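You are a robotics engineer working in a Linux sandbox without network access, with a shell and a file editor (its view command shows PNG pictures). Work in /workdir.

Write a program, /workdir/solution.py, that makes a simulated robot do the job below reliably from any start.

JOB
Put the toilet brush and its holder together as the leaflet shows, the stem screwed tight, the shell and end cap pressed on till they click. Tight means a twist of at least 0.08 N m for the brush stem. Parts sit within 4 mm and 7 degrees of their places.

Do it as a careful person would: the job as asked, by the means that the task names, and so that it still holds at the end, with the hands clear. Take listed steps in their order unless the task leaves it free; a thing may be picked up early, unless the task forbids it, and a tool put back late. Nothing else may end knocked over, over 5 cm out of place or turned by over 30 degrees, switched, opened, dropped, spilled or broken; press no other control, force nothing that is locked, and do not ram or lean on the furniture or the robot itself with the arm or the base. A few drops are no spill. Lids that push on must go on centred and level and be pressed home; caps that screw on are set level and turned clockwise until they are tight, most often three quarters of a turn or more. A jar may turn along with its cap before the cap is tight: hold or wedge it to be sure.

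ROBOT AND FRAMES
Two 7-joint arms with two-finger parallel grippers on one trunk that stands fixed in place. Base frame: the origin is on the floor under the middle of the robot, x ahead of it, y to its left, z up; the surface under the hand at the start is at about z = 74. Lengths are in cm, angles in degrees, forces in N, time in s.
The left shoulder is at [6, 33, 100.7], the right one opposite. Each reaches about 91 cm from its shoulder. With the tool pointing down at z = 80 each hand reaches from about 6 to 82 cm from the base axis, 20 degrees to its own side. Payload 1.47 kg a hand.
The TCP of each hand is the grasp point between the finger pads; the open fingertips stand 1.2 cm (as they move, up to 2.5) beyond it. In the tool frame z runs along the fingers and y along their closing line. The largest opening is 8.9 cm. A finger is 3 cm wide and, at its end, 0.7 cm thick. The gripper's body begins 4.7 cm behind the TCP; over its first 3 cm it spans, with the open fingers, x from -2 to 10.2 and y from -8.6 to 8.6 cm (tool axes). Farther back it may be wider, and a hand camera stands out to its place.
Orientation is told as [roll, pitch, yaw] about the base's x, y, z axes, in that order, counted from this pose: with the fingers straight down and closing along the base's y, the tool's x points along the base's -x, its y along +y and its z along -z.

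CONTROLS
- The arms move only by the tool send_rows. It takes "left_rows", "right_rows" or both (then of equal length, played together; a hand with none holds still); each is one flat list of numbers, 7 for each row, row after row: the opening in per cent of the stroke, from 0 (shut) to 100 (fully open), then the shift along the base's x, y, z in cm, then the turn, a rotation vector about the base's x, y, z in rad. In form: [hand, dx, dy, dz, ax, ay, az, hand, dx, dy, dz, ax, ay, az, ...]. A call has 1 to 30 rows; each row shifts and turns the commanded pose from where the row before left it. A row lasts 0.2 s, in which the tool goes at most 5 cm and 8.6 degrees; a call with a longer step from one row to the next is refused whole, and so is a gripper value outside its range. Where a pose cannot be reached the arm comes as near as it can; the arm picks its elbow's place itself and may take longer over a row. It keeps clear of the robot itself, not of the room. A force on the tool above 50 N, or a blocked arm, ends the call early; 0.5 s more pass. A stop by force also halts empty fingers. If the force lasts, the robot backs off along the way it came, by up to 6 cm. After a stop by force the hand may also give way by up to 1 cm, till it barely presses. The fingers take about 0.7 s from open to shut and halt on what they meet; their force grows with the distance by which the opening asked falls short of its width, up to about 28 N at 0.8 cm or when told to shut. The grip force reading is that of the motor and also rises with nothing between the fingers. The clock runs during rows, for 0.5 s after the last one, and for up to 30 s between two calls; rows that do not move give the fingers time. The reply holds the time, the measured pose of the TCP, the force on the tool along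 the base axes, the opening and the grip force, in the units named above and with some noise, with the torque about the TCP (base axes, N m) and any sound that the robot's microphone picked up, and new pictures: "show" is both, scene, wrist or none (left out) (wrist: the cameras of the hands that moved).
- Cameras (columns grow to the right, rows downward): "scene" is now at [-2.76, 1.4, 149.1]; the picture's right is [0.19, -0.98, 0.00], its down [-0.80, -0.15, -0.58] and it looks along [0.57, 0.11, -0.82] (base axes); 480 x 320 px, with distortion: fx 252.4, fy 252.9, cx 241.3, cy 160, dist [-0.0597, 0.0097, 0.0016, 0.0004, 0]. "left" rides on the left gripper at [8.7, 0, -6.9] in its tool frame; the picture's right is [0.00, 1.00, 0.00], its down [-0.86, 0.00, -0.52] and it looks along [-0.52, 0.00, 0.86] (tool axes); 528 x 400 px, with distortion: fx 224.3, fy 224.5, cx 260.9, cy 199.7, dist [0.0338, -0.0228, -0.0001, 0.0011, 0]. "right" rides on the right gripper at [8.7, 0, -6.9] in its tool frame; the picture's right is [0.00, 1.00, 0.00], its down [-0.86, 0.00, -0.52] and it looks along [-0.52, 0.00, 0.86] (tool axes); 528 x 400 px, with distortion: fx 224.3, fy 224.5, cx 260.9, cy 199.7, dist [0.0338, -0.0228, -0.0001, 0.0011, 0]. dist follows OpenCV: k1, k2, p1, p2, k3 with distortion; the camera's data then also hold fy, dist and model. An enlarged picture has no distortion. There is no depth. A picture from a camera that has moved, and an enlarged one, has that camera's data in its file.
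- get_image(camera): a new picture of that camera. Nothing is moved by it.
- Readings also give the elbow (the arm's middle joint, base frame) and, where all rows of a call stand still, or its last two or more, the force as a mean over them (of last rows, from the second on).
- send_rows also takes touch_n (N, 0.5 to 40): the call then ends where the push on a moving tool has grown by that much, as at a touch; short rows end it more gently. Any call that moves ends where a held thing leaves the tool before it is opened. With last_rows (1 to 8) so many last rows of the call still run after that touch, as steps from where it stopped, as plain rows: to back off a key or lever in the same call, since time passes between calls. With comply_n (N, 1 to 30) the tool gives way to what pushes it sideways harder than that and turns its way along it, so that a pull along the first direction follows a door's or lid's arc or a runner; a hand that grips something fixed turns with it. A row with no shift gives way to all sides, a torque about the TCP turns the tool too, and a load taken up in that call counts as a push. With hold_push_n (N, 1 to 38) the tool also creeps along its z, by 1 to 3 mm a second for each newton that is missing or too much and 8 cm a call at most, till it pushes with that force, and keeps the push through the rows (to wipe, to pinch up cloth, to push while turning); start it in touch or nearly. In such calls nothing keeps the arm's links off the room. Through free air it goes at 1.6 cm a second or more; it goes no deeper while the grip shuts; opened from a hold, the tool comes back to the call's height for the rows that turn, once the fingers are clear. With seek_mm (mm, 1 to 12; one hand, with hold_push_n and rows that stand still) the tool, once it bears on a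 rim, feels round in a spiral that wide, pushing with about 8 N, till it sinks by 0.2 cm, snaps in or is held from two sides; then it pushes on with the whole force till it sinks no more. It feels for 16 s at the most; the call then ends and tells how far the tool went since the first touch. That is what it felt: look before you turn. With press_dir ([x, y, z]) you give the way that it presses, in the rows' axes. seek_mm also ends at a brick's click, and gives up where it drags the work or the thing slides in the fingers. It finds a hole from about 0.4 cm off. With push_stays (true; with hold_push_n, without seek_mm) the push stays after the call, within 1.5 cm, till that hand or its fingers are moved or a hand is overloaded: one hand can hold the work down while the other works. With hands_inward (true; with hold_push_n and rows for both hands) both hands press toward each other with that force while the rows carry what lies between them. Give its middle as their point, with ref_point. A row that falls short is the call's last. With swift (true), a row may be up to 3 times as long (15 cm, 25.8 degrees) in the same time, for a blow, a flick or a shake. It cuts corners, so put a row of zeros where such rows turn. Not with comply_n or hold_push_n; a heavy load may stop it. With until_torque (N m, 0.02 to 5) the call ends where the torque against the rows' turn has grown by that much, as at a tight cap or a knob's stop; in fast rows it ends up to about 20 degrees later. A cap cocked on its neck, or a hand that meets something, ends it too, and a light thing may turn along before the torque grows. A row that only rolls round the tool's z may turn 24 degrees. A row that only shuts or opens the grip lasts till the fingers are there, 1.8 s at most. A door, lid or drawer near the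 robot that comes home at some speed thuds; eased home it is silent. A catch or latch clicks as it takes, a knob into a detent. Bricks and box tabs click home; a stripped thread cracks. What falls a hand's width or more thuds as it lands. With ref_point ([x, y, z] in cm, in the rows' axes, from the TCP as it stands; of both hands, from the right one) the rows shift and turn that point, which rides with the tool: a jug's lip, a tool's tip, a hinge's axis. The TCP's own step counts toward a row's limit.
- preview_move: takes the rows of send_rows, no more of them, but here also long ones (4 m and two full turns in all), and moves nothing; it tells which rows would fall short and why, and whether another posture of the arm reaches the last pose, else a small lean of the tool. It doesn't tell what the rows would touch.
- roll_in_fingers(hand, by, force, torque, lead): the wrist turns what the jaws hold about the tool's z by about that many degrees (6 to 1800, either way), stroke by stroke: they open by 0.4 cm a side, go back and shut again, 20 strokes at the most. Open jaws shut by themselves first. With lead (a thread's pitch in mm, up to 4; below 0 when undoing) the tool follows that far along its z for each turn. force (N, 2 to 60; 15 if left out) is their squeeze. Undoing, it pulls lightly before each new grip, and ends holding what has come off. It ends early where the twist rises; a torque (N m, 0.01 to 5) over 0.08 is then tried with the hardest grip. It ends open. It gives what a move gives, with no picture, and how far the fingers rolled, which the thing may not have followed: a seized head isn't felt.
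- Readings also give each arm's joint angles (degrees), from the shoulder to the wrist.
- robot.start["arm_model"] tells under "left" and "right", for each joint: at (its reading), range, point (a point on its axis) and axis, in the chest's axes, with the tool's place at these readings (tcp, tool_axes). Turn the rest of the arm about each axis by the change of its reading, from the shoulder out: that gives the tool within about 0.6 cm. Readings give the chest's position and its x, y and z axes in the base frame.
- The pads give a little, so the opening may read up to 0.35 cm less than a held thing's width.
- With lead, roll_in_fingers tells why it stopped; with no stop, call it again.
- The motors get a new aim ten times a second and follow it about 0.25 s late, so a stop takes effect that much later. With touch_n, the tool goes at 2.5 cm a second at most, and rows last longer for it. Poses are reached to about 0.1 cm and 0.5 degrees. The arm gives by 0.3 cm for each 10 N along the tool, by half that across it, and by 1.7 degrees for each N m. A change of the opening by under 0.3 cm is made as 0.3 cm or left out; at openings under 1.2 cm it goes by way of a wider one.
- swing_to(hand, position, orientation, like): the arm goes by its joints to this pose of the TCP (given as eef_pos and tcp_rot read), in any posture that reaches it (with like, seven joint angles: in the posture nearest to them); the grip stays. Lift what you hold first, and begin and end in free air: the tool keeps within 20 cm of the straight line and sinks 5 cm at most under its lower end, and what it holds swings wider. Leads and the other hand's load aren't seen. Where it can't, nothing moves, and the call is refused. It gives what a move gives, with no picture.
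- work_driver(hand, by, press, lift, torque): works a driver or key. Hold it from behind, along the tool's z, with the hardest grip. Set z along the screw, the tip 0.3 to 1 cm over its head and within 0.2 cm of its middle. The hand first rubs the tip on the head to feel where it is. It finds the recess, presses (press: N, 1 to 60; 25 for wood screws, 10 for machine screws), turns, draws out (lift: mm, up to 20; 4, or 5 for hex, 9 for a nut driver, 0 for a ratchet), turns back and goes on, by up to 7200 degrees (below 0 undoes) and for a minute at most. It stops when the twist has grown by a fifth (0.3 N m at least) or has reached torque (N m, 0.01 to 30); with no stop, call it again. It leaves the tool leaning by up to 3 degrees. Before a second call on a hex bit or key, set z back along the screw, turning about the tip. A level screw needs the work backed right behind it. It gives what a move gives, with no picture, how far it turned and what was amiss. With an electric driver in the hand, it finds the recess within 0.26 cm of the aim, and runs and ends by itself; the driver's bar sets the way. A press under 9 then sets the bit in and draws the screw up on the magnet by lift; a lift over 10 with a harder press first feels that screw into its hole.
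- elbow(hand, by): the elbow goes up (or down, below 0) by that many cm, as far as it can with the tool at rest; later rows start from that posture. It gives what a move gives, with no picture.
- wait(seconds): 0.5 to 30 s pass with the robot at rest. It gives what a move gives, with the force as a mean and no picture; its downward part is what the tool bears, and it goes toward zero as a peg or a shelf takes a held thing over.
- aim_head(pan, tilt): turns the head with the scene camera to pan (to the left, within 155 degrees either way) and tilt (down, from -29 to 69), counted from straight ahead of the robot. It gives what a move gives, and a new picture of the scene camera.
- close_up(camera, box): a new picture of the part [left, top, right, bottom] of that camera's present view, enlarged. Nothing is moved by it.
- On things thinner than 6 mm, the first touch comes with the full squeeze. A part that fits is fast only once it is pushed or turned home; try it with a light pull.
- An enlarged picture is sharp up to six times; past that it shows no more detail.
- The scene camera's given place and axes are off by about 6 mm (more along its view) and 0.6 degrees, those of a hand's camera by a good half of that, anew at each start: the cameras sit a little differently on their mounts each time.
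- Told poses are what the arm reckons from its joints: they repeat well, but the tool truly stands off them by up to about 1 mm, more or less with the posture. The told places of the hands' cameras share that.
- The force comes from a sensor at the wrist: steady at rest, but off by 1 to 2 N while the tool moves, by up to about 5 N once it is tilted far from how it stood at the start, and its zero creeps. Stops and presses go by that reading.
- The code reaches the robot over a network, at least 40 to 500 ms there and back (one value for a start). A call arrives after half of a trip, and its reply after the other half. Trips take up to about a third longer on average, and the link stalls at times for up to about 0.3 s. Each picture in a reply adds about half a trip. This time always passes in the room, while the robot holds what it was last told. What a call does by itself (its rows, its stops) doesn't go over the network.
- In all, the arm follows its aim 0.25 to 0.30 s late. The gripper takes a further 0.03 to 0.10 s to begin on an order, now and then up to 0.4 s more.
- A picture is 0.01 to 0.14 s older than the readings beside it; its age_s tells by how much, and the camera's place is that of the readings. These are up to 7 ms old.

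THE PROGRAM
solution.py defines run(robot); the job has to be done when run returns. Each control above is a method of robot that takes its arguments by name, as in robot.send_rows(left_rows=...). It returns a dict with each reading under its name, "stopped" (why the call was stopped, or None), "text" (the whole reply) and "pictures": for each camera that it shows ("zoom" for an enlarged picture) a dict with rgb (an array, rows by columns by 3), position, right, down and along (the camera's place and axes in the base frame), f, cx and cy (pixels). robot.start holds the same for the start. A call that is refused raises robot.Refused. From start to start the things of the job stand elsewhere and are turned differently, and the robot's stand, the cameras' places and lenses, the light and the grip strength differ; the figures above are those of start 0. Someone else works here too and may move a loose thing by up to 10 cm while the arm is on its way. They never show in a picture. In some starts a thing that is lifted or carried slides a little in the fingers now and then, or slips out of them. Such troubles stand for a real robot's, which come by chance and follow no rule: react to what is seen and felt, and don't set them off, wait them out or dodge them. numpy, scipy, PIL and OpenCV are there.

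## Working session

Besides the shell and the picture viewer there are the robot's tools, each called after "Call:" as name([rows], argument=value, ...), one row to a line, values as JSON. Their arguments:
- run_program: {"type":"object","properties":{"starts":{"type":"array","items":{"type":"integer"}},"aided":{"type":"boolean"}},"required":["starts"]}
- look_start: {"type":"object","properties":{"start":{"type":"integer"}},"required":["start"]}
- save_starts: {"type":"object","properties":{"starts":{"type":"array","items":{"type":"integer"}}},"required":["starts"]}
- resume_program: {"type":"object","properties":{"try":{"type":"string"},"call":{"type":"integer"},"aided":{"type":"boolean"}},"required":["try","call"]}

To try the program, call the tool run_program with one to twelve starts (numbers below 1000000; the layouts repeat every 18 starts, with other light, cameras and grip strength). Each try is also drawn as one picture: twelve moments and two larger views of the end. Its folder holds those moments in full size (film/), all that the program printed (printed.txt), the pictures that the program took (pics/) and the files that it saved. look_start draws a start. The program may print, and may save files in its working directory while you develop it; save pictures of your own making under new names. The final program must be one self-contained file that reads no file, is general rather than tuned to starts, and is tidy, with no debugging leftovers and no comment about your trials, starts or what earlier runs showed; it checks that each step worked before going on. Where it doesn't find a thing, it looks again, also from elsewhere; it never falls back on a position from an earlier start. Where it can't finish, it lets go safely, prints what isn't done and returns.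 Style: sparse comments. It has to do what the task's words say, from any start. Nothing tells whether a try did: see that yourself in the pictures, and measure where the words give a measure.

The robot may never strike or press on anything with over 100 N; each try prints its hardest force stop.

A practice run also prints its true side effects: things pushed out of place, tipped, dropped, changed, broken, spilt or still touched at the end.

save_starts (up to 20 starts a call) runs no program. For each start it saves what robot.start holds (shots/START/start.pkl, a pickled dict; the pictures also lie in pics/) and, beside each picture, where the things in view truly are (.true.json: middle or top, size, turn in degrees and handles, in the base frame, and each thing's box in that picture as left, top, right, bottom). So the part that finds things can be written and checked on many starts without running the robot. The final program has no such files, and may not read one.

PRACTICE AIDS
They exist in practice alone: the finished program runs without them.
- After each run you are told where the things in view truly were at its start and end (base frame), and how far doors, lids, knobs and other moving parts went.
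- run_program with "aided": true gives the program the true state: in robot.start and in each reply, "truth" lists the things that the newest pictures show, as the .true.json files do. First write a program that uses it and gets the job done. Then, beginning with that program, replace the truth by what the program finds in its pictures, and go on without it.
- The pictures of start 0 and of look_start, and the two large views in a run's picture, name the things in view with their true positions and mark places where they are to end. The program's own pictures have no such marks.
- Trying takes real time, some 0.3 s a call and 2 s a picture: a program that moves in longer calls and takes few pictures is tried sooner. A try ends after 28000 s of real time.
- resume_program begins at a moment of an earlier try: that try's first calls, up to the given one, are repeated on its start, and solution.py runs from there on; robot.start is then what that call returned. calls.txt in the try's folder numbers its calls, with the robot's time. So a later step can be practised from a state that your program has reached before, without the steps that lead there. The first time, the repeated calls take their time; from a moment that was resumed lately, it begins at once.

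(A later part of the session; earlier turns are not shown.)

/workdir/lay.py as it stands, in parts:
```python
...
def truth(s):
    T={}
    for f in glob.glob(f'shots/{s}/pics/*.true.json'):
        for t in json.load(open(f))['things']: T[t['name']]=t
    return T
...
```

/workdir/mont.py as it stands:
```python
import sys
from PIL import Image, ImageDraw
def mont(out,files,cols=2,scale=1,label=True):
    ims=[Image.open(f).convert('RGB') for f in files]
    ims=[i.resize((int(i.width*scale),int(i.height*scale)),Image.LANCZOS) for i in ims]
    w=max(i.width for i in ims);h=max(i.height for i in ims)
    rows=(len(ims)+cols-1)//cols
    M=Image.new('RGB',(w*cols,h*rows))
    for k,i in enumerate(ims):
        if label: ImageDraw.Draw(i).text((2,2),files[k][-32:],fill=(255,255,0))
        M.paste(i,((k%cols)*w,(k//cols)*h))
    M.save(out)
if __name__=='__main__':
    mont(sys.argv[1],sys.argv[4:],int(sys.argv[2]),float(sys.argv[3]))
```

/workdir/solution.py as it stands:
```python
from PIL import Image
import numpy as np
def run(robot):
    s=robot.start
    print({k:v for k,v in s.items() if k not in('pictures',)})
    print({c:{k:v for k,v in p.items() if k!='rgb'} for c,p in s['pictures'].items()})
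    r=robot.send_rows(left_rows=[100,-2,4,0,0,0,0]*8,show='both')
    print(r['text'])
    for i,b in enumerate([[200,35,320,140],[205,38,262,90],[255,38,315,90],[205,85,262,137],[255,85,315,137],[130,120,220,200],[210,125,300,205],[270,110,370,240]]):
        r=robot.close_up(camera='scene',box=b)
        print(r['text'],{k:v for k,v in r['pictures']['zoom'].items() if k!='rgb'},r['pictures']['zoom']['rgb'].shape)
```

View /tmp/a.png

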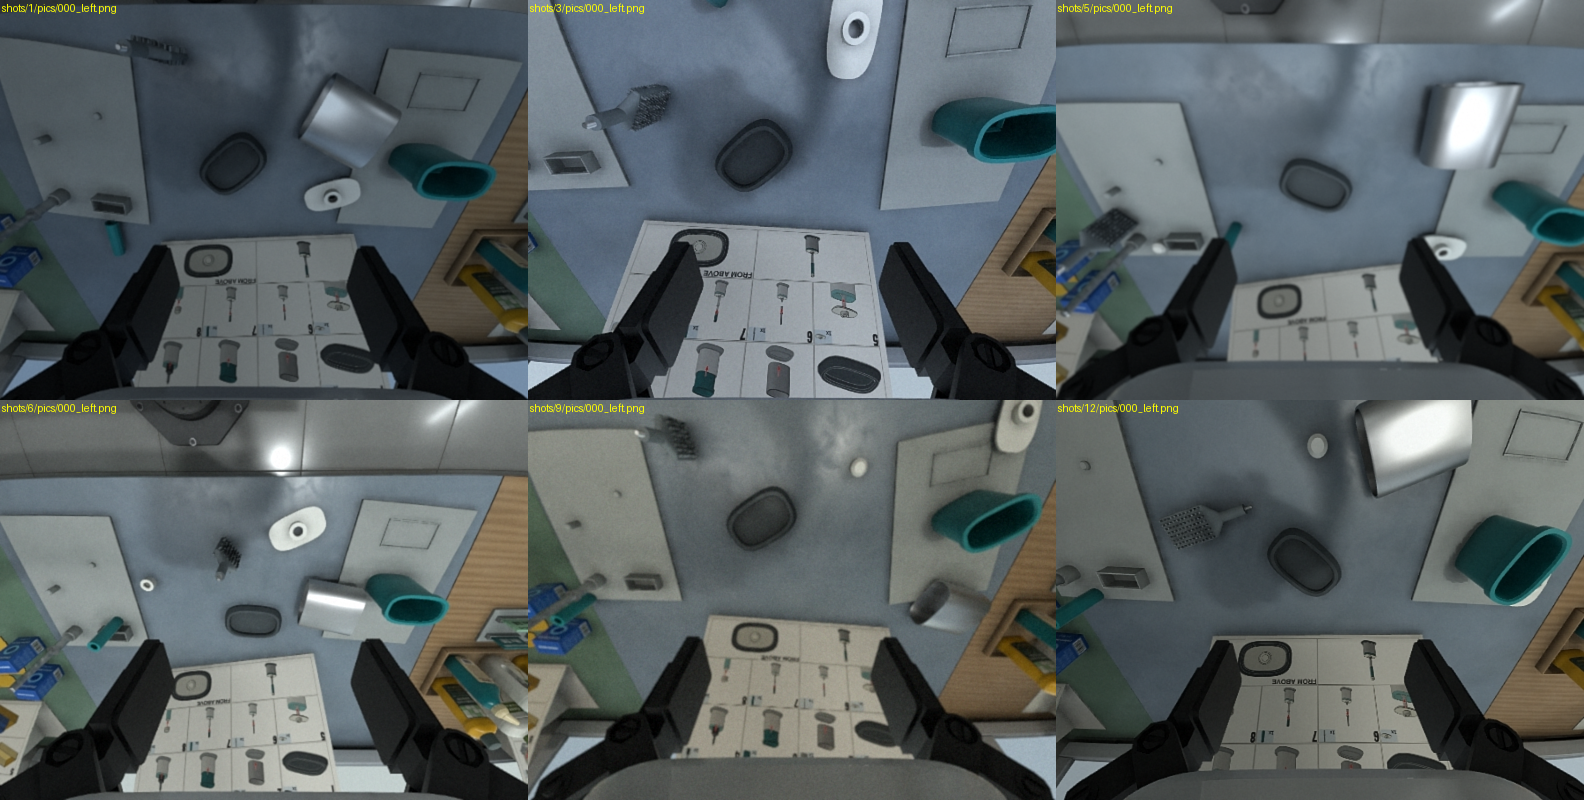

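```bash
mkdir -p /workdir/dev && cd /workdir && cat > dev/base0.py <<'E'
import pickle
import cv2
import numpy as np
from scipy.spatial.transform import Rotation as Rot
np.set_printoptions(precision=2, suppress=True, linewidth=160)
DOWN = np.diag([-1., 1., -1.])
X, Y, Z = np.eye(3)
def pose(R=np.eye(3), p=(0, 0, 0)):
    T = np.eye(4); T[:3, :3] = R; T[:3, 3] = p
    return T
def turn(axis, deg): return Rot.from_rotvec(np.asarray(axis, float) * np.radians(deg)).as_matrix()
def unit(v): return np.asarray(v, float) / np.linalg.norm(v)
inv = np.linalg.inv
MOUNT = pose(np.array([[0, 1, 0], [-.8549, 0, -.5188], [-.5188, 0, .8549]]).T, [8.7, 0, -6.9])
def campose(p): return pose(np.array([p['right'], p['down'], p['along']]).T, p['position'])
def project(p, P, T=None):
    T = campose(p) if T is None else T
    c = (np.atleast_2d(P) - T[:3, 3]) @ T[:3, :3]
    x, y = c[:, 0] / c[:, 2], c[:, 1] / c[:, 2]
    if 'dist' in p:
        k1, k2, p1, p2, k3 = p['dist']; r = x * x + y * y; k = 1 + r * (k1 + r * (k2 + r * k3))
        x, y = x * k + 2 * p1 * x * y + p2 * (r + 2 * x * x), y * k + p1 * (r + 2 * y * y) + 2 * p2 * x * y
    return np.c_[x * p['f'] + p['cx'], y * p.get('fy', p['f']) + p['cy']]
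def lookpose(target, dist, az, el, upright=False):
    a = turn(Z, az) @ turn(Y, el) @ X
    r = turn(Z, az) @ Y * (-1 if upright else 1)
    return pose(np.array([r, np.cross(a, r), a]).T, np.array(target) - dist * a) @ inv(MOUNT)
class Rig:
    def __init__(s, robot):
        s.robot = robot; s.r = dict(robot.start); s.log = []; s.n = 0
        s.lens = {k: {a: b for a, b in v.items() if a != 'rgb'} for k, v in robot.start['pictures'].items()}
        for c in ('scene', 'left', 'right'):
            if c not in s.lens: s.lens[c] = s.call('get_image', camera=c)['pictures'][c]
        s.open = {h: (100 if s.r[h + '_opening'] > 8.7 else 0) for h in ('left', 'right')}
        s.truth = {t['name']: t for t in robot.start.get('truth', [])}
    def call(s, name, **kw):
        r = getattr(s.robot, name)(**kw); s.n += 1
        s.r.update(r)
        if not hasattr(s, 'truth'): s.truth = {}
        s.truth.update({t['name']: t for t in r.get('truth', [])})
        if 'scene' in r.get('pictures', {}): s.lens['scene'] = r['pictures']['scene']
        s.log.append((s.n, name, kw, {k: v for k, v in r.items() if k != 'pictures'}))
        pickle.dump(s.log, open('log.pkl', 'wb'))
        return r
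    def note(s, r, h):
        keys = ('time_s', 'left_', 'right_', 'chest', 'head pan')
        print(s.n, 't', r.get('time_s'), h, r.get(h + '_eef_pos'), r.get(h + '_tcp_rot'), 'F', r.get(h + '_ft_force'), r.get(h + '_wrist_torque'), 'op', r.get(h + '_opening'), r.get(h + '_grip_force'),
              ' | '.join(l for l in r['text'].split('\n') if not l.startswith(keys)))
    def tool(s, h): return pose(Rot.from_euler('xyz', s.r[h + '_tcp_rot'], degrees=True).as_matrix() @ DOWN, s.r[h + '_eef_pos'])
    def line(s, h, T, step=4., deg=8., **kw):
        A = s.tool(h); d = T[:3, 3] - A[:3, 3]; w = Rot.from_matrix(T[:3, :3] @ A[:3, :3].T).as_rotvec()
        n = max(1, int(np.ceil(max(np.linalg.norm(d) / step, np.degrees(np.linalg.norm(w)) / deg))))
        row = [s.open[h], *(d / n), *(w / n)]
        while n > 0:
            r = s.call('send_rows', **{h + '_rows': [float(v) for v in row] * min(n, 30)}, **kw); n -= 30
            s.note(r, h)
            if r['stopped']: break
        return r
    def shift(s, h, d, **kw):
        T = s.tool(h); T[:3, 3] += d
        return s.line(h, T, **kw)
    def grip(s, h, cm, **kw):
        s.open[h] = float(np.clip(cm / 8.9 * 100, 0, 100))
        r = s.call('send_rows', **{h + '_rows': [s.open[h], 0, 0, 0, 0, 0, 0] * 2}, **kw); s.note(r, h)
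        return r
    def swing(s, h, T, like=None):
        kw = {} if like is None else {'like': [float(v) for v in like]}
        r = s.call('swing_to', hand=h, position=T[:3, 3].tolist(), orientation=Rot.from_matrix(T[:3, :3] @ DOWN).as_euler('xyz', degrees=True).tolist(), **kw)
        s.note(r, h); print('   q', r[h + '_joint angles'])
        return r
    def zoom(s, cam, P, rad):
        L = s.lens[cam]; T = campose(L) if cam == 'scene' else s.tool(cam) @ MOUNT
        u = project(L, P, T)[0]; z = (np.array(P) - T[:3, 3]) @ T[:3, 2]
        W, H = (480, 320) if cam == 'scene' else (528, 400)
        hh = np.clip(rad * L['f'] / z, H / 12, H / 2 - 1); ww = hh * W / H
        if not (0 < u[0] < W and 0 < u[1] < H): return None
        u = np.clip(u, [ww, hh], [W - ww, H - hh])
        r = s.call('close_up', camera=cam, box=[float(v) for v in (u[0] - ww, u[1] - hh, u[0] + ww, u[1] + hh)])
        print(s.n, 'zoom', cam, P)
        return r
E
cat > dev/x1.py <<'E'
def run(robot):
    g = Rig(robot)
    g.line('left', pose(DOWN, [42, 14, 108]))
    g.line('right', pose(DOWN, [42, -24, 108]))
    T = lookpose([42, 14, 112], 32, 90, 10)
    try: print(robot.preview_move(right_rows=[100, *(T[:3,3]-g.tool('right')[:3,3]), *Rot.from_matrix(T[:3,:3]@g.tool('right')[:3,:3].T).as_rotvec()]))
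    except Exception as e: print(e)
    g.line('right', T); print(g.r['right_joint angles'])
    g.call('get_image', camera='right')
    g.zoom('right', [40, 14, 116], 13)
    g.zoom('right', [42, 14, 109], 5)
    g.grip('left', 0)
    g.zoom('right', [42, 14, 109], 5)
    g.line('left', pose(turn(Z, -90) @ DOWN, [42, 14, 108])); print(g.r['left_joint angles'])
    g.zoom('right', [42, 14, 116], 13)
    for o in (0, 1.5, 3, 5.8, 8.9):
        g.grip('left', o, show='wrist')
        g.zoom('right', [42, 14, 111.5], 7)
    g.call('get_image', camera='scene')
E
cat dev/base0.py dev/x1.py > solution.py
```

```text
(no output)
```

Call:
run_program(starts=[0], aided=true)

```text
start 0: the program ran to its end; ended at 21 s after 22 calls; force stops 0; side effects: none; picture: runs/004_start0/film.png
truly, at the start (base frame, cm): holder foot middle [49.0, 13.1, 74.9], turned -173.0 degrees; drip cup middle [44.3, 42.8, 79.6], turned -140.0 degrees; brush head middle [39.4, 2.3, 80.9], turned 11.0 degrees; splash guard middle [36.9, 26.4, 75.2], turned -109.0 degrees; handle grip middle [53.3, 3.2, 78.2], turned 65.0 degrees; holder shell middle [49.8, 28.6, 76.9], turned 97.0 degrees; brush stem middle [55.3, -20.9, 83.0], turned -92.0 degrees; end cap middle [60.0, 0.6, 75.0], turned -93.0 degrees; cistern block box middle [61.0, -33.5, 78.1], turned -86.0 degrees; brush parts board middle [45.4, -15.1, 75.6], turned -92.0 degrees; cistern block box middle [70.0, -33.0, 78.1], turned -96.0 degrees; yellow display tray left inner wall middle [65.5, -43.1, 74.1], turned to 0.0 degrees (shut 90.0, open 0.0); yellow display tray left wall top middle [65.5, -46.0, 74.1], turned to 0.0 degrees (shut 90.0, open 0.0); yellow display tray left front ear middle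 [56.1, -48.9, 74.1], turned to 0.0 degrees (shut 90.0, open 0.0); yellow display tray left outer wall middle [65.5, -49.0, 74.1], turned to 0.0 degrees (shut 90.0, open 0.0); brush leaflet middle [78.2, 14.3, 87.3], turned -92.0 degrees
truly, at the end (base frame, cm): holder foot middle [49.0, 13.1, 74.9], turned -173.0 degrees; drip cup middle [44.3, 42.8, 79.6], turned -140.0 degrees; brush head middle [39.4, 2.3, 80.9], turned 11.0 degrees; splash guard middle [36.9, 26.4, 75.2], turned -109.0 degrees; handle grip middle [53.3, 3.2, 78.2], turned 65.0 degrees; holder shell middle [49.8, 28.6, 76.9], turned 97.0 degrees; brush stem middle [55.3, -20.9, 83.0], turned -92.0 degrees; end cap middle [60.0, 0.6, 75.0], turned -93.0 degrees; brush leaflet middle [78.2, 14.3, 87.3], turned -92.0 degrees; brush parts board middle [45.4, -15.1, 75.6], turned -92.0 degrees
truly, parts that move: yellow display tray left inner wall turns from 90 (shut) to 0 (open) degrees: 0 at the start, 0 to 0 on the way, 0 at the end; yellow display tray left wall top turns from 90 (shut) to 0 (open) degrees: 0 at the start, 0 to 0 on the way, 0 at the end; yellow display tray left front ear turns from 90 (shut) to 0 (open) degrees: 0 at the start, 0 to 0 on the way, 0 at the end; yellow display tray left outer wall turns from 90 (shut) to 0 (open) degrees: 0 at the start, 0 to 0 on the way, 0 at the end; yellow display tray left back ear turns from 90 (shut) to 0 (open) degrees: 0 at the start, 0 to 0 on the way, 0 at the end
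ox', 'centre': [61.0, -33.5, 78.1], 'size': [5.4, 3.6, 8.2], 'yaw': -86.0, 'tilt': 0, 'foot_top_z': [74.0, 82.2]}, {'name': 'cistern block box', 'centre': [70.0, -33.0, 78.1], 'size': [5.4, 3.6, 8.2], 'yaw': -96.0, 'tilt': 0, 'foot_top_z': [74.0, 82.2]}, {'name': 'brush leaflet', 'centre': [78.2, 14.3, 87.3], 'size': [42.0, 19.3, 26.5], 'yaw': -92.0, 'tilt': 0, 'foot_top_z': [74.0, 100.5]}, {'name': 'yellow display tray left front ear', 'centre': [56.1, -48.9, 74.1], 'handles': [[56.5, -46.3, 74.1]], 'moves': 'turns', 'axis': [1.0, 0.0, 0.0], 'pivot': [55.9, -52.0, 74.1], 'now': 0.0, 'shut_open': [90.0, 0.0]}], 'pictures': {}}
3 t 6.6 right [41.98, -7.06, 119.3] [1.6, -47.2, 86.1] F [1.0, 0.1, -0.6] [0.03, 0.12, 0.13] op 8.89 0.1 right hand out of reach, approached as far as the arm can: row 13 (row 13: joint 3, 7 at its end (1 is at the shoulder); short by 0.6 cm and 3.0 degrees) | right joints allow a turn about the tool's z of: [350.0, 0.0]
[-2.6, 108.9, 173.8, 111.5, -89.2, 127.0, -175.3]
5 zoom right [40, 14, 116]
6 zoom right [42, 14, 109]
7 t 8.5 left [42.02, 14.0, 108.0] [0.0, 0.1, -0.1] F [-0.2, -0.1, 0.0] [0.01, -0.02, 0.0] op 0.0 22.9 left joints allow a turn about the tool's z of: [30.0, -330.0]
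8 zoom right [42, 14, 109]
9 t 12.5 left [41.95, 14.1, 108.1] [0.1, -0.2, -89.0] F [-0.5, -0.2, 0.4] [0.03, -0.07, 0.0] op 0.0 22.0 left joints allow a turn about the tool's z of: [0.0, -360.0]
[170.7, -98.3, -24.9, 103.0, -81.8, 154.9, -175.4]
10 zoom right [42, 14, 116]
11 t 14.5 left [41.99, 14.01, 107.98] [0.1, -0.2, -89.0] F [-0.5, -0.1, 0.3] [0.01, -0.07, 0.0] op 0.0 22.2 left joints allow a turn about the tool's z of: [0.0, -360.0]
12 zoom right [42, 14, 111.5]
13 t 16.0 left [41.99, 14.01, 107.99] [0.1, -0.2, -89.0] F [-0.5, -0.1, 0.5] [0.01, -0.07, 0.0] op 1.47 0.0 left joints allow a turn about the tool's z of: [0.0, -360.0]
14 zoom right [42, 14, 111.5]
15 t 17.3 left [41.99, 14.01, 107.99] [0.1, -0.2, -89.0] F [-0.5, -0.2, 0.4] [0.03, -0.08, 0.0] op 2.99 0.0 left joints allow a turn about the tool's z of: [0.0, -360.0]
16 zoom right [42, 14, 111.5]
17 t 18.9 left [41.99, 14.01, 107.99] [0.1, -0.2, -89.0] F [-0.5, -0.1, 0.4] [0.02, -0.07, 0.0] op 5.81 0.0 left joints allow a turn about the tool's z of: [0.0, -360.0]
18 zoom right [42, 14, 111.5]
19 t 20.5 left [41.99, 14.01, 107.99] [0.1, -0.2, -89.0] F [-0.5, -0.2, 0.5] [0.04, -0.07, 0.0] op 8.89 0.1 left joints allow a turn about the tool's z of: [0.0, -360.0]
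20 zoom right [42, 14, 111.5]
```

```bash
cd /workdir; cut -c1-700 runs/004_start0/printed.txt | head -3; ls runs/004_start0/pics/*.png | xargs -n1 basename | tr '\n' ' '; P=runs/004_start0/pics; python mont.py /tmp/a.png 3 1.2 $(ls $P/*zoom.png)
```

```text
1 t 1.0 left [41.92, 14.01, 107.93] [0.1, 0.0, -0.1] F [-0.2, -0.3, 0.0] [0.03, -0.01, 0.0] op 8.89 0.0 left joints allow a turn about the tool's z of: [30.0, -330.0]
2 t 2.5 right [41.87, -24.1, 108.02] [0.0, -0.4, 0.2] F [-0.2, -0.1, -0.1] [0.01, 0.0, 0.0] op 8.89 0.1 right joints allow a turn about the tool's z of: [340.0, -80.0]
{'stopped': None, 'text': 'right hand would fall short: row 1 (row 1: joint 3, 7 at its end (1 is at the shoulder); short by 0.6 cm and 3.0 degrees; another posture of the arm reaches the last pose)', 'right hand would fall short': 'row 1 (row 1: joint 3, 7 at its end (1 is at the shoulder); short by 0.6 cm and 3.0 degrees; another posture of the arm reaches the last pose)', 'truth': [{'name': 'holder foot', 'centre': [49.0, 13.1, 74.9], 'size': [12.8, 8.6, 1.8], 'yaw': -173.0, 'tilt': 0, 'foot_top_z': [74.0, 75.8]}, {'name': 'drip cup', 'centre': [44.3, 42.8, 79.6], 'size': [10.0, 5.8, 9.7], 'yaw': -140.0, 'tilt': 0, 'foot_top_z': [74.8, 84.5]}, {'name': 'brush head', 'centre': [39.4, 2.3, 
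000_left.png 000_right.png 000_scene.png 006_right.png 007_zoom.png 008_zoom.png 010_zoom.png 013_zoom.png 014_left.png 015_zoom.png 016_left.png 017_zoom.png 018_left.png 019_zoom.png 020_left.png 022_zoom.png 023_left.png 024_zoom.png 025_scene.png 
```

View /tmp/a.png

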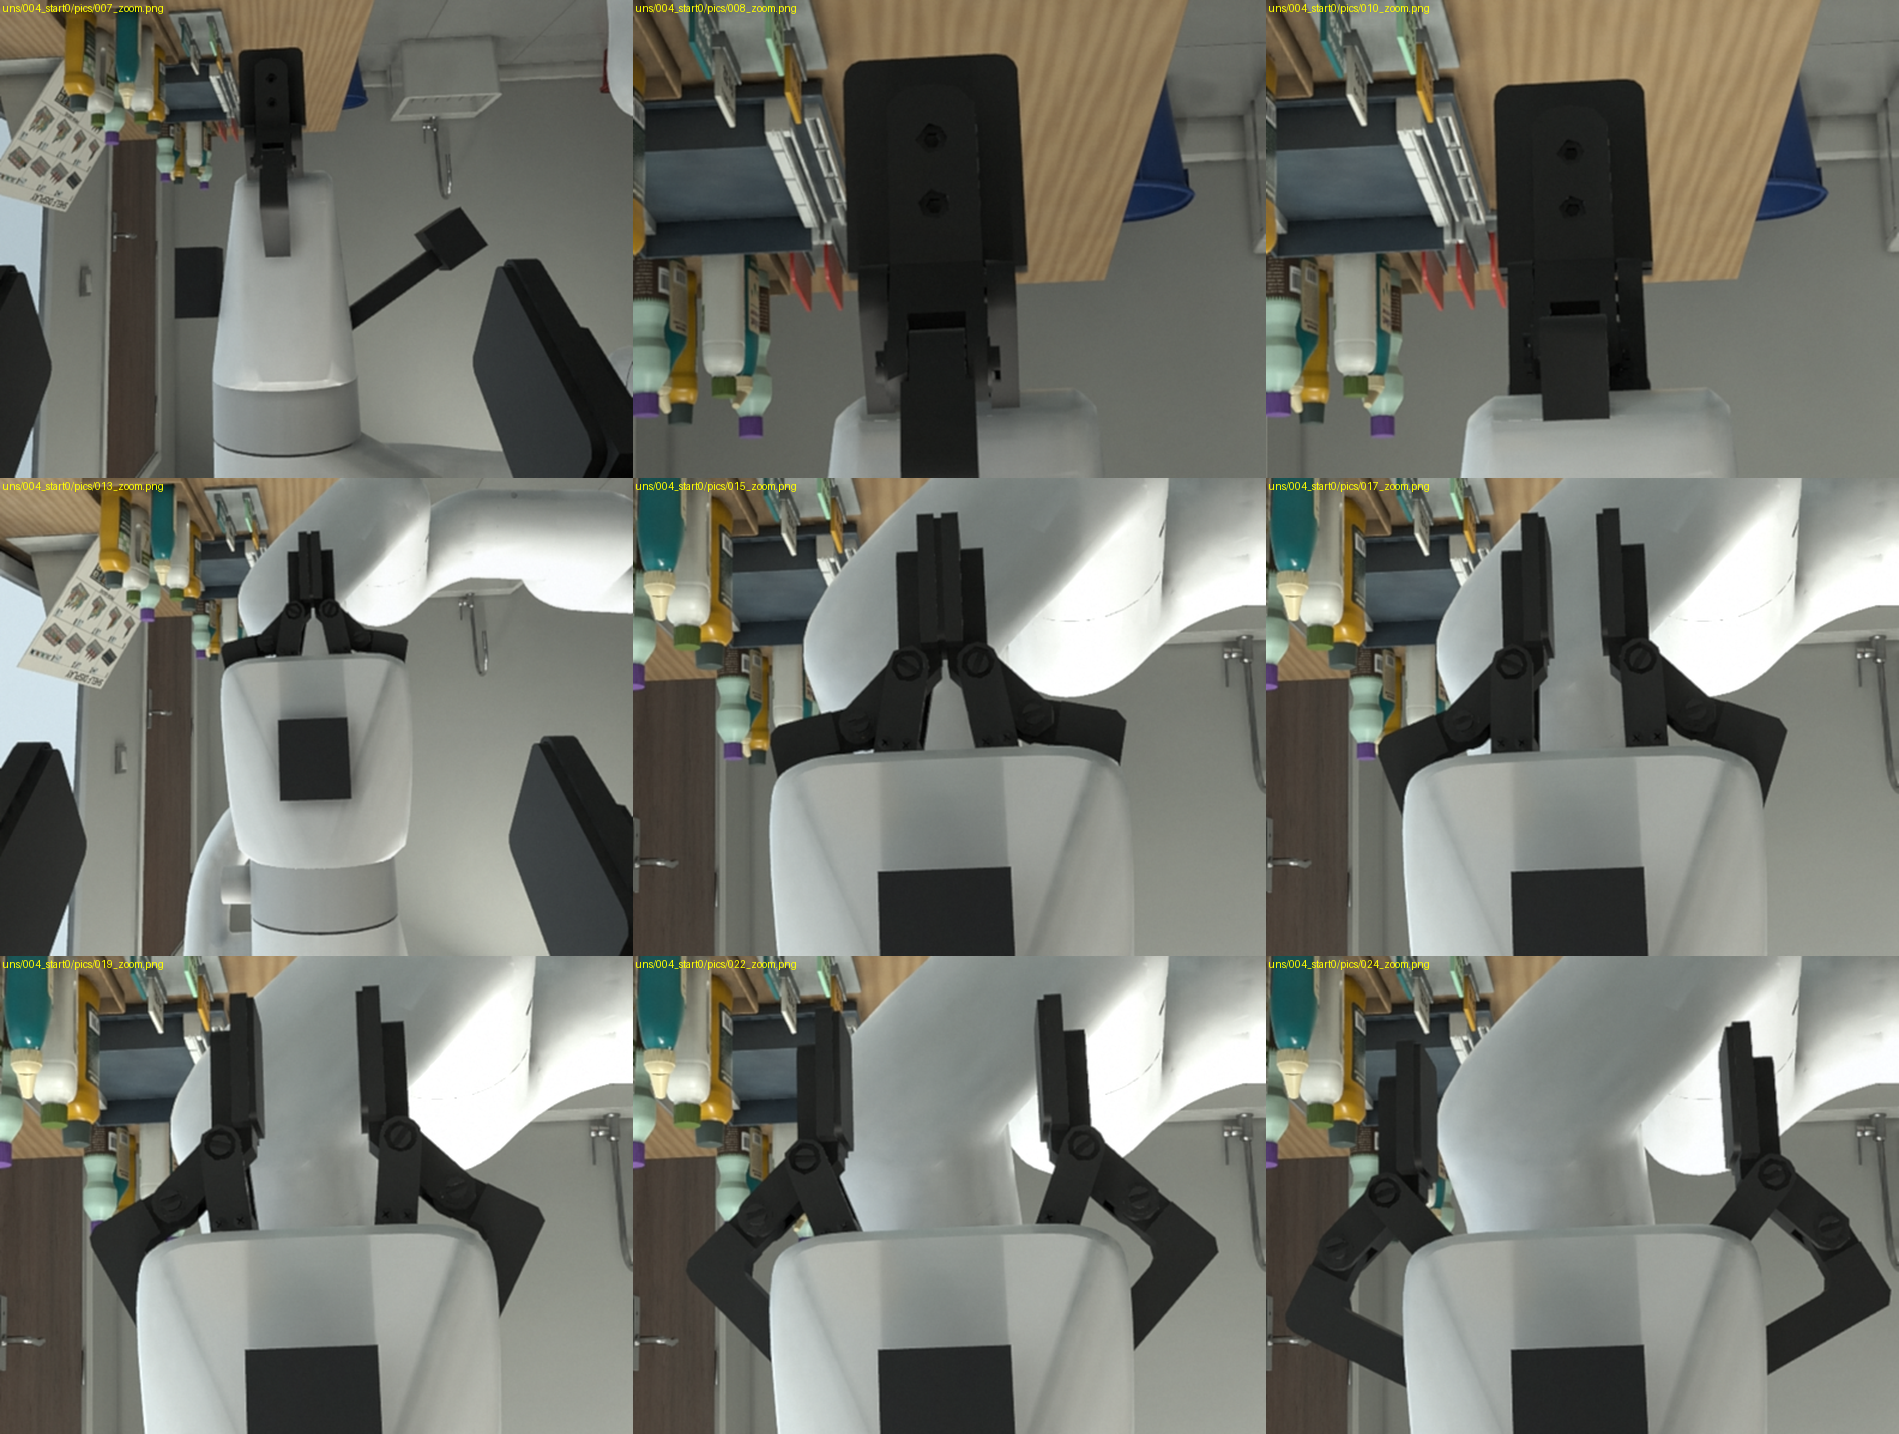

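```bash
cd /workdir && cat > dev/kin0.py <<'E'
class Chain:
    """Kinematics of one arm, for many postures at once."""

    def __init__(self, start, side):
        model = start['arm_model'][side]
        chest = pose(np.array(start['chest axes']).T, start['chest position'])
        self.zero = np.radians(model['at'])
        self.low, self.high = np.radians(model['range']).T
        self.points = np.array(model['point']) @ chest[:3, :3].T + chest[:3, 3]
        self.axes = np.array([unit(a) for a in model['axis']]) @ chest[:3, :3].T
        self.tool = chest @ pose(Rot.from_matrix(np.array(model['tool_axes']).T).as_matrix(), model['tcp'])
        self.cross = np.array([np.cross(a, -np.eye(3)) for a in self.axes])
        self.sign = np.sign(self.axes[0, 2])

    def forward(self, q):
        """Tool poses, joint points and joint axes for postures q (n by 7)."""
        n = len(q)
        R, p = np.tile(np.eye(3), (n, 1, 1)), np.zeros((n, 3))
        points, axes = np.zeros((n, 7, 3)), np.zeros((n, 7, 3))
        for j, K in enumerate(self.cross):
            points[:, j], axes[:, j] = R @ self.points[j] + p, R @ self.axes[j]
            a = (q[:, j] - self.zero[j])[:, None, None]
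            R = R @ (np.eye(3) + np.sin(a) * K + (1 - np.cos(a)) * (K @ K))
            p = points[:, j] - R @ self.points[j]
        T = np.tile(np.eye(4), (n, 1, 1))
        T[:, :3, :3], T[:, :3, 3] = R, p
        return T @ self.tool, points, axes

    def solve(self, goals, q, steps=40, relax=True):
        """Postures near q that reach the goals, and which of them do."""
        q = q.copy()
        for i in range(steps + 1):
            T, points, axes = self.forward(q)
            spin = Rot.from_matrix(goals[:, :3, :3] @ T[:, :3, :3].transpose(0, 2, 1)).as_rotvec()
            error = np.c_[(goals[:, :3, 3] - T[:, :3, 3]) / 30, spin]
            if i == steps:
                return q, np.linalg.norm(error, axis=1) < 0.004
            J = np.concatenate([np.cross(axes, T[:, None, :3, 3] - points) / 30, axes], 2)
            pinv = J @ np.linalg.inv(J.transpose(0, 2, 1) @ J + 0.001 * np.eye(6))
            pull = np.zeros_like(q)
            if relax and i < steps - 4:
                pull = -q * [0, 0, .25, 0, .05, 0, 0] + 0.6 * (np.clip(q, self.low + .6, self.high - .6) - q)
            step = pull + (pinv @ (error - (pull[:, None] @ J)[:, 0])[..., None])[..., 0]
            step /= np.maximum(1, np.abs(step).max(1, keepdims=True) / 0.4)
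            q = np.clip(q + step, self.low + .05, self.high - .05)

    def postures(self, goals):
        """For each goal several postures, each with a cost that is infinite where it falls short."""
        goals = np.array(goals)
        wrists = [(r, b, s) for r, b in ((0, 70), (70, 80), (-70, 80)) for s in (-120, 0, 120)]
        q = np.radians([[0, 0, 0, 90, *w] for w in wrists]) * np.ones((len(goals), 1, 1))
        reach = goals[:, :3, 3] - 22 * goals[:, :3, 2] - self.points[0]
        q[:, :, 0] = self.sign * np.arctan2(reach[:, 1], reach[:, 0])[:, None]
        q, reached = self.solve(np.repeat(goals, len(wrists), 0), q.reshape(-1, 7))
        room = np.minimum(q - self.low, self.high - q)
        cost = q ** 2 @ [.03, 0, .5, 0, .1, 0, .02] + 8 * (np.maximum(0, .45 - room) ** 2).sum(1)
        return q.reshape(len(goals), -1, 7), np.where(reached, cost, np.inf).reshape(len(goals), -1)
E
cat dev/base0.py dev/kin0.py > /tmp/t.py; cat >> /tmp/t.py <<'E'
import time
s=pickle.load(open('shots/0/start.pkl','rb'))
log=pickle.load(open('runs/004_start0/log.pkl','rb'))
for h in('left','right'):
    C=Chain(s,h)
    for n,name,kw,r in log[:9:4]+log[2:3]:
        if h+'_eef_pos' in r:
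            T,P,A=C.forward(np.radians([r[h+'_joint angles']]))
            print(h,T[0,:3,3]-r[h+'_eef_pos'],P[0,3]-r[h+'_elbow'])
    print(C.forward(np.zeros((1,7)))[1][0].tolist().__repr__()[:0], np.round(C.forward(np.zeros((1,7)))[1][0]-C.points[0],1).tolist(), np.round(C.forward(np.zeros((1,7)))[2][0]).tolist())
C=Chain(s,'left')
t=time.time()
for tilt in (0,45,-45):
  G=[pose(turn(Z,y)@turn(Y,tilt)@DOWN,[50,18,82]) for y in range(-180,180,45)]
  q,c=C.postures(G)
  for i,y in enumerate(range(-180,180,45)): print(tilt,y,np.degrees(q[i,c[i].argmin()]).round(),c[i].min().round(2))
print(time.time()-t)
E
python /tmp/t.py
```

```text
left [-0.01  0.02  0.02] [-0.08  0.01 -0.04]
left [ 0.   -0.03 -0.02] [0.01 0.02 0.01]
left [ 0.01  0.   -0.05] [ 0.04  0.02 -0.01]
 [[0.0, 0.0, 0.0], [-0.0, 0.0, 0.0], [0.0, -0.0, 29.3], [5.3, 0.0, 29.3], [-2.5, -0.0, 63.5], [-2.5, -0.0, 63.5], [-10.1, -0.0, 73.2]] [[0.0, 0.0, -1.0], [-0.0, 1.0, 0.0], [-0.0, 0.0, -1.0], [-0.0, 1.0, -0.0], [-0.0, 0.0, -1.0], [-0.0, 1.0, 0.0], [0.0, 0.0, -1.0]]
right [-0.01 -0.06  0.02] [ 0.01 -0.04 -0.  ]
right [ 0.03  0.01 -0.  ] [-0.02 -0.03 -0.  ]
right [-0.01  0.03  0.01] [-0.01  0.02  0.05]
 [[0.0, 0.0, 0.0], [0.0, 0.0, 0.0], [-0.0, 0.0, 29.3], [5.2, -0.0, 29.3], [-2.5, -0.0, 63.5], [-2.5, -0.0, 63.5], [-10.1, -0.0, 73.2]] [[0.0, 0.0, 1.0], [-0.0, 1.0, 0.0], [0.0, -0.0, 1.0], [-0.0, 1.0, -0.0], [0.0, -0.0, 1.0], [-0.0, 1.0, 0.0], [-0.0, -0.0, 1.0]]
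0 -180 [ 18.  12.   1. 129.  -0.  39.  19.] 0.01
0 -135 [ 19.  12.   0. 129.  -0.  39.  64.] 0.03
0 -90 [ 19.  12.   0. 129.  -0.  39. 109.] 0.08
0 -45 [ 25.  12.  -7. 129.   2.  39. 152.] 0.18
0 0 [   9.   12.   10.  129.   -3.   39. -159.] 0.39
0 45 [  19.   12.    0.  129.   -0.   39. -116.] 0.09
0 90 [ 19.  12.   0. 129.  -0.  39. -71.] 0.03
0 135 [ 18.  12.   0. 129.  -0.  39. -26.] 0.01
45 -180 [ 38.  18.  -1. 154.  43. -39.  -8.] 0.07
45 -135 [ 36.  14.  -2. 134. -68.  48. 135.] 0.27
45 -90 [ 39.  30.  -4. 106. -35.  76. 144.] 0.18
45 -45 [ 38.  46. -17.  80.  -4.  97. 157.] 0.37
45 0 [  -0.   48.   20.   77.   -1.  100. -160.] 0.52
45 45 [  -1.   33.    6.  101.   30.   80. -145.] 0.16
45 90 [  -1.   16.    3.  130.   62.   52. -135.] 0.23
45 135 [  17.    6.   -0.  143.  117.   23. -141.] 0.54
-45 -180 [ 13.  47.   1.  77.   9. 101.  12.] 0.01
-45 -135 [  1.  33.   3. 101.  31.  80.  34.] 0.04
-45 -90 [ -0.  16.   3. 130.  62.  53.  45.] 0.13
-45 -45 [ 17.   6.  -0. 143. 117.  23.  39.] 0.43
-45 0 [  17.    6.    2.  142. -131.   18.  -34.] 0.53
-45 45 [ 36.  14.  -2. 134. -68.  48. -45.] 0.17
-45 90 [ 37.  30.  -2. 106. -36.  76. -36.] 0.06
-45 135 [ 27.  45.  -1.  79. -13.  99. -16.] 0.01
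0.07917070388793945
```

```bash
cd /workdir && cat > dev/rig1.py <<'E'
def tipz(w): return np.sqrt(5.5 ** 2 - (w / 2 - .9) ** 2) - 2.99
def frame(z, x, p=(0, 0, 0)): return pose(np.array([x, np.cross(z, x), z]).T, p)
def up(T, h): return pose(T[:3, :3], T[:3, 3] + h * Z)
def back(T, d): return T @ pose(p=[0, 0, -d])
class Rig1(Rig):
    def __init__(s, robot):
        super().__init__(robot)
        st = dict(robot.start)
        if 'arm_model' not in st: print('no arm model'); st['arm_model'] = ARM_MODEL
        s.chain = {h: Chain(st, h) for h in ('left', 'right')}
    def best(s, h, Ts):
        q, c = s.chain[h].postures(Ts)
        i, j = np.unravel_index(c.argmin(), c.shape)
        return Ts[i], np.degrees(q[i, j]), c[i, j]
    def goto(s, h, *Ts):
        T, q, c = s.best(h, Ts)
        print('   plan', q.round(1), round(c, 2))
        s.swing(h, T, q)
        return T
    def see(s, *names):
        s.call('get_image', camera='scene')
        for n in names: print('   TRUE', s.truth.get(n))
E
python - <<'E'
import pickle
s=pickle.load(open('/workdir/shots/0/start.pkl','rb'))
open('/workdir/dev/armmodel.py','w').write('ARM_MODEL = '+repr(s['arm_model'])+'\n')
E
cat > dev/x2.py <<'E'
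def run(robot):
    g = Rig1(robot); L, R = 'left', 'right'
    C = {n: np.array(t['centre']) for n, t in g.truth.items()}
    g.goto(R, pose(turn(Z, 90) @ DOWN, [40, -40, 112]))
    for az, el in ((40, 50), (-90, 45), (170, 75)):
        g.goto(L, lookpose([45, 30, 78], 38, az, el))
        g.call('get_image', camera=L)
        for n in ('holder foot', 'holder shell', 'drip cup', 'splash guard'): g.zoom(L, C[n], 7)
    g.goto(L, pose(turn(Z, -90) @ DOWN, [40, 45, 112]))
    for az, el in ((40, 40), (100, 45), (190, 75)):
        g.goto(R, lookpose([50, -8, 80], 40, az, el))
        g.call('get_image', camera=R)
        for n in ('brush head', 'brush stem', 'handle grip', 'end cap'): g.zoom(R, C[n], g.truth[n]['size'][2] * .55)
        g.zoom(R, C['brush parts board'] + [3, 0, 0], 13)
    g.goto(R, pose(turn(Z, 90) @ DOWN, [40, -40, 112]))
    t = g.truth['holder shell']; c = np.array(t['centre'])
    w = turn(Z, t['yaw']) @ X; d = np.cross(w, Z)
    z, x = unit(d - Z), unit(d + Z)
    apex = c - d * 5.25 - w * 4.85 + d * 1.7
    G = frame(z, x, apex - 1.5 * x - 2.45 * z)
    g.grip(L, 2.2)
    g.goto(L, up(back(G, 5), 15))
    g.line(L, back(G, 5)); g.line(L, back(G, 5), show='both')
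    g.line(L, G, touch_n=4, show='wrist')
    g.grip(L, 0, show='wrist'); g.see('holder shell')
    g.shift(L, [0, 0, 3], step=1, show='wrist'); g.see('holder shell')
    g.shift(L, [0, 0, 22], step=3, show='wrist'); g.see('holder shell')
    T = g.tool(L)
    g.line(L, pose(turn(w, 90) @ T[:3, :3], T[:3, 3] + [5, 0, 0]), show='wrist'); g.see('holder shell'); print(g.r['left_joint angles'])
    g.note(g.call('wait', seconds=1), L)
E
cat dev/base0.py dev/kin0.py dev/armmodel.py dev/rig1.py dev/x2.py > solution.py
```

```text
(no output)
```

Call:
run_program(starts=[0], aided=true)

```text
start 0: the program ran to its end; ended at 48 s after 56 calls; force stops 0; side effects: brush shell is still touched; picture: runs/005_start0/film.png
truly, at the start (base frame, cm): holder foot middle [49.0, 13.1, 74.9], turned -173.0 degrees; drip cup middle [44.3, 42.8, 79.6], turned -140.0 degrees; brush head middle [39.4, 2.3, 80.9], turned 11.0 degrees; splash guard middle [36.9, 26.4, 75.2], turned -109.0 degrees; handle grip middle [53.3, 3.2, 78.2], turned 65.0 degrees; holder shell middle [49.8, 28.6, 76.9], turned 97.0 degrees; brush stem middle [55.3, -20.9, 83.0], turned -92.0 degrees; end cap middle [60.0, 0.6, 75.0], turned -93.0 degrees; cistern block box middle [61.0, -33.5, 78.1], turned -86.0 degrees; brush parts board middle [45.4, -15.1, 75.6], turned -92.0 degrees; cistern block box middle [70.0, -33.0, 78.1], turned -96.0 degrees; yellow display tray left inner wall middle [65.5, -43.1, 74.1], turned to 0.0 degrees (shut 90.0, open 0.0); yellow display tray left wall top middle [65.5, -46.0, 74.1], turned to 0.0 degrees (shut 90.0, open 0.0); yellow display tray left front ear middle [56.1, -48.9, 74.1], turned to 0.0 degrees (shut 90.0, open 0.0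); yellow display tray left outer wall middle [65.5, -49.0, 74.1], turned to 0.0 degrees (shut 90.0, open 0.0); brush leaflet middle [78.2, 14.3, 87.3], turned -92.0 degrees
truly, at the end (base frame, cm): holder foot middle [49.0, 13.1, 74.9], turned -173.0 degrees; drip cup middle [44.3, 42.8, 79.6], turned -140.0 degrees; brush head middle [39.4, 2.3, 80.9], turned 11.0 degrees; splash guard middle [36.9, 26.4, 75.2], turned -109.0 degrees; handle grip middle [53.3, 3.2, 78.2], turned 65.0 degrees; holder shell middle [47.9, 27.9, 96.4], turned 96.0 degrees; brush stem middle [55.3, -20.9, 83.0], turned -92.0 degrees; end cap middle [60.0, 0.6, 75.0], turned -93.0 degrees; brush leaflet middle [78.2, 14.3, 87.3], turned -92.0 degrees; holder parts board middle [47.2, 46.2, 74.5], turned -94.0 degrees; cistern block box middle [61.0, -33.5, 78.1], turned -86.0 degrees; yellow display tray left front ear middle [56.1, -48.9, 74.1], turned to 0.0 degrees (shut 90.0, open 0.0)
truly, parts that move: yellow display tray left inner wall turns from 90 (shut) to 0 (open) degrees: 0 at the start, 0 to 0 on the way, 0 at the end; yellow display tray left wall top turns from 90 (shut) to 0 (open) degrees: 0 at the start, 0 to 0 on the way, 0 at the end; yellow display tray left front ear turns from 90 (shut) to 0 (open) degrees: 0 at the start, 0 to 0 on the way, 0 at the end; yellow display tray left outer wall turns from 90 (shut) to 0 (open) degrees: 0 at the start, 0 to 0 on the way, 0 at the end
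04
42 t 29.0 right [40.0, -40.08, 112.03] [0.1, -0.2, 89.9] F [-0.3, 0.1, 0.0] [-0.02, -0.04, 0.0] op 8.89 0.1 
   q [-11.1, -24.2, -0.5, 115.2, -0.1, 89.1, 78.4]
43 t 30.6 left [40.01, 44.98, 111.98] [0.0, -0.1, -90.2] F [-0.1, 0.4, 0.1] [-0.06, 0.0, 0.0] op 2.16 0.2 left joints allow a turn about the tool's z of: [320.0, -110.0]
   plan [ 18.4 -44.1   1.7 169.4 -54.2  21.8  72.5] 0.62
44 t 32.7 left [40.57, 22.59, 96.12] [0.1, 45.1, -172.9] F [-0.3, 0.1, 0.5] [-0.01, 0.0, -0.03] op 2.16 0.0 
   q [19.0, -44.2, 1.2, 169.4, -54.9, 22.2, 73.1]
45 t 34.4 left [40.56, 22.54, 81.05] [-0.1, 44.9, -173.2] F [-0.1, -0.1, 0.4] [0.01, 0.03, 0.0] op 2.16 0.0 left joints allow a turn about the tool's z of: [360.0, -20.0]
46 t 35.2 left [40.65, 22.58, 81.15] [-0.1, 44.9, -173.1] F [0.0, 0.1, 0.6] [-0.01, 0.06, -0.02] op 2.16 0.0 left joints allow a turn about the tool's z of: [360.0, -20.0]
47 t 37.9 left [44.04, 23.08, 77.57] [0.0, 44.9, -173.0] F [0.1, 0.0, 0.5] [0.0, 0.05, 0.0] op 2.16 0.0 left joints allow a turn about the tool's z of: [330.0, -10.0]
48 t 39.1 left [44.04, 23.08, 77.56] [0.1, 44.9, -173.0] F [0.0, -0.1, 0.4] [-0.05, 0.05, -0.02] op 0.59 27.2 left joints allow a turn about the tool's z of: [330.0, -10.0]
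   TRUE {'name': 'holder shell', 'centre': [49.6, 28.7, 77.0], 'size': [10.0, 5.8, 10.5], 'yaw': 100.0, 'tilt': 91, 'foot_top_z': [73.9, 80.0]}
50 t 40.7 left [44.01, 23.09, 80.55] [0.2, 45.1, -172.9] F [-0.1, 0.0, -1.1] [-0.05, 0.03, -0.01] op 0.59 27.2 left joints allow a turn about the tool's z of: [330.0, -20.0]
   TRUE {'name': 'holder shell', 'centre': [49.6, 28.7, 80.0], 'size': [10.0, 5.8, 10.5], 'yaw': 100.0, 'tilt': 90, 'foot_top_z': [76.9, 83.0]}
52 t 43.1 left [44.01, 23.04, 102.56] [0.1, 45.0, -172.8] F [-0.1, -0.2, -1.0] [-0.03, 0.04, 0.01] op 0.59 27.4 left joints allow a turn about the tool's z of: [250.0, -190.0]
   TRUE {'name': 'holder shell', 'centre': [49.5, 28.7, 102.0], 'size': [10.0, 5.8, 10.5], 'yaw': 101.0, 'tilt': 91, 'foot_top_z': [98.9, 105.0]}
54 t 46.2 left [49.08, 23.07, 102.65] [-0.1, -44.5, -172.9] F [-0.1, -0.1, -1.0] [-0.07, -0.02, 0.03] op 0.59 27.3 left joints allow a turn about the tool's z of: [200.0, -200.0]
   TRUE {'name': 'holder shell', 'centre': [47.9, 27.9, 96.4], 'size': [10.0, 5.8, 10.5], 'yaw': 96.0, 'tilt': 177, 'foot_top_z': [90.8, 101.9]}
[23.1, 34.8, -26.3, 64.9, 20.3, 127.5, 7.9]
56 t 47.9 left [49.08, 23.07, 102.59] [-0.1, -44.6, -172.9] F [-0.2, -0.1, -0.8] [-0.07, -0.03, 0.03] op 0.59 26.7
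```

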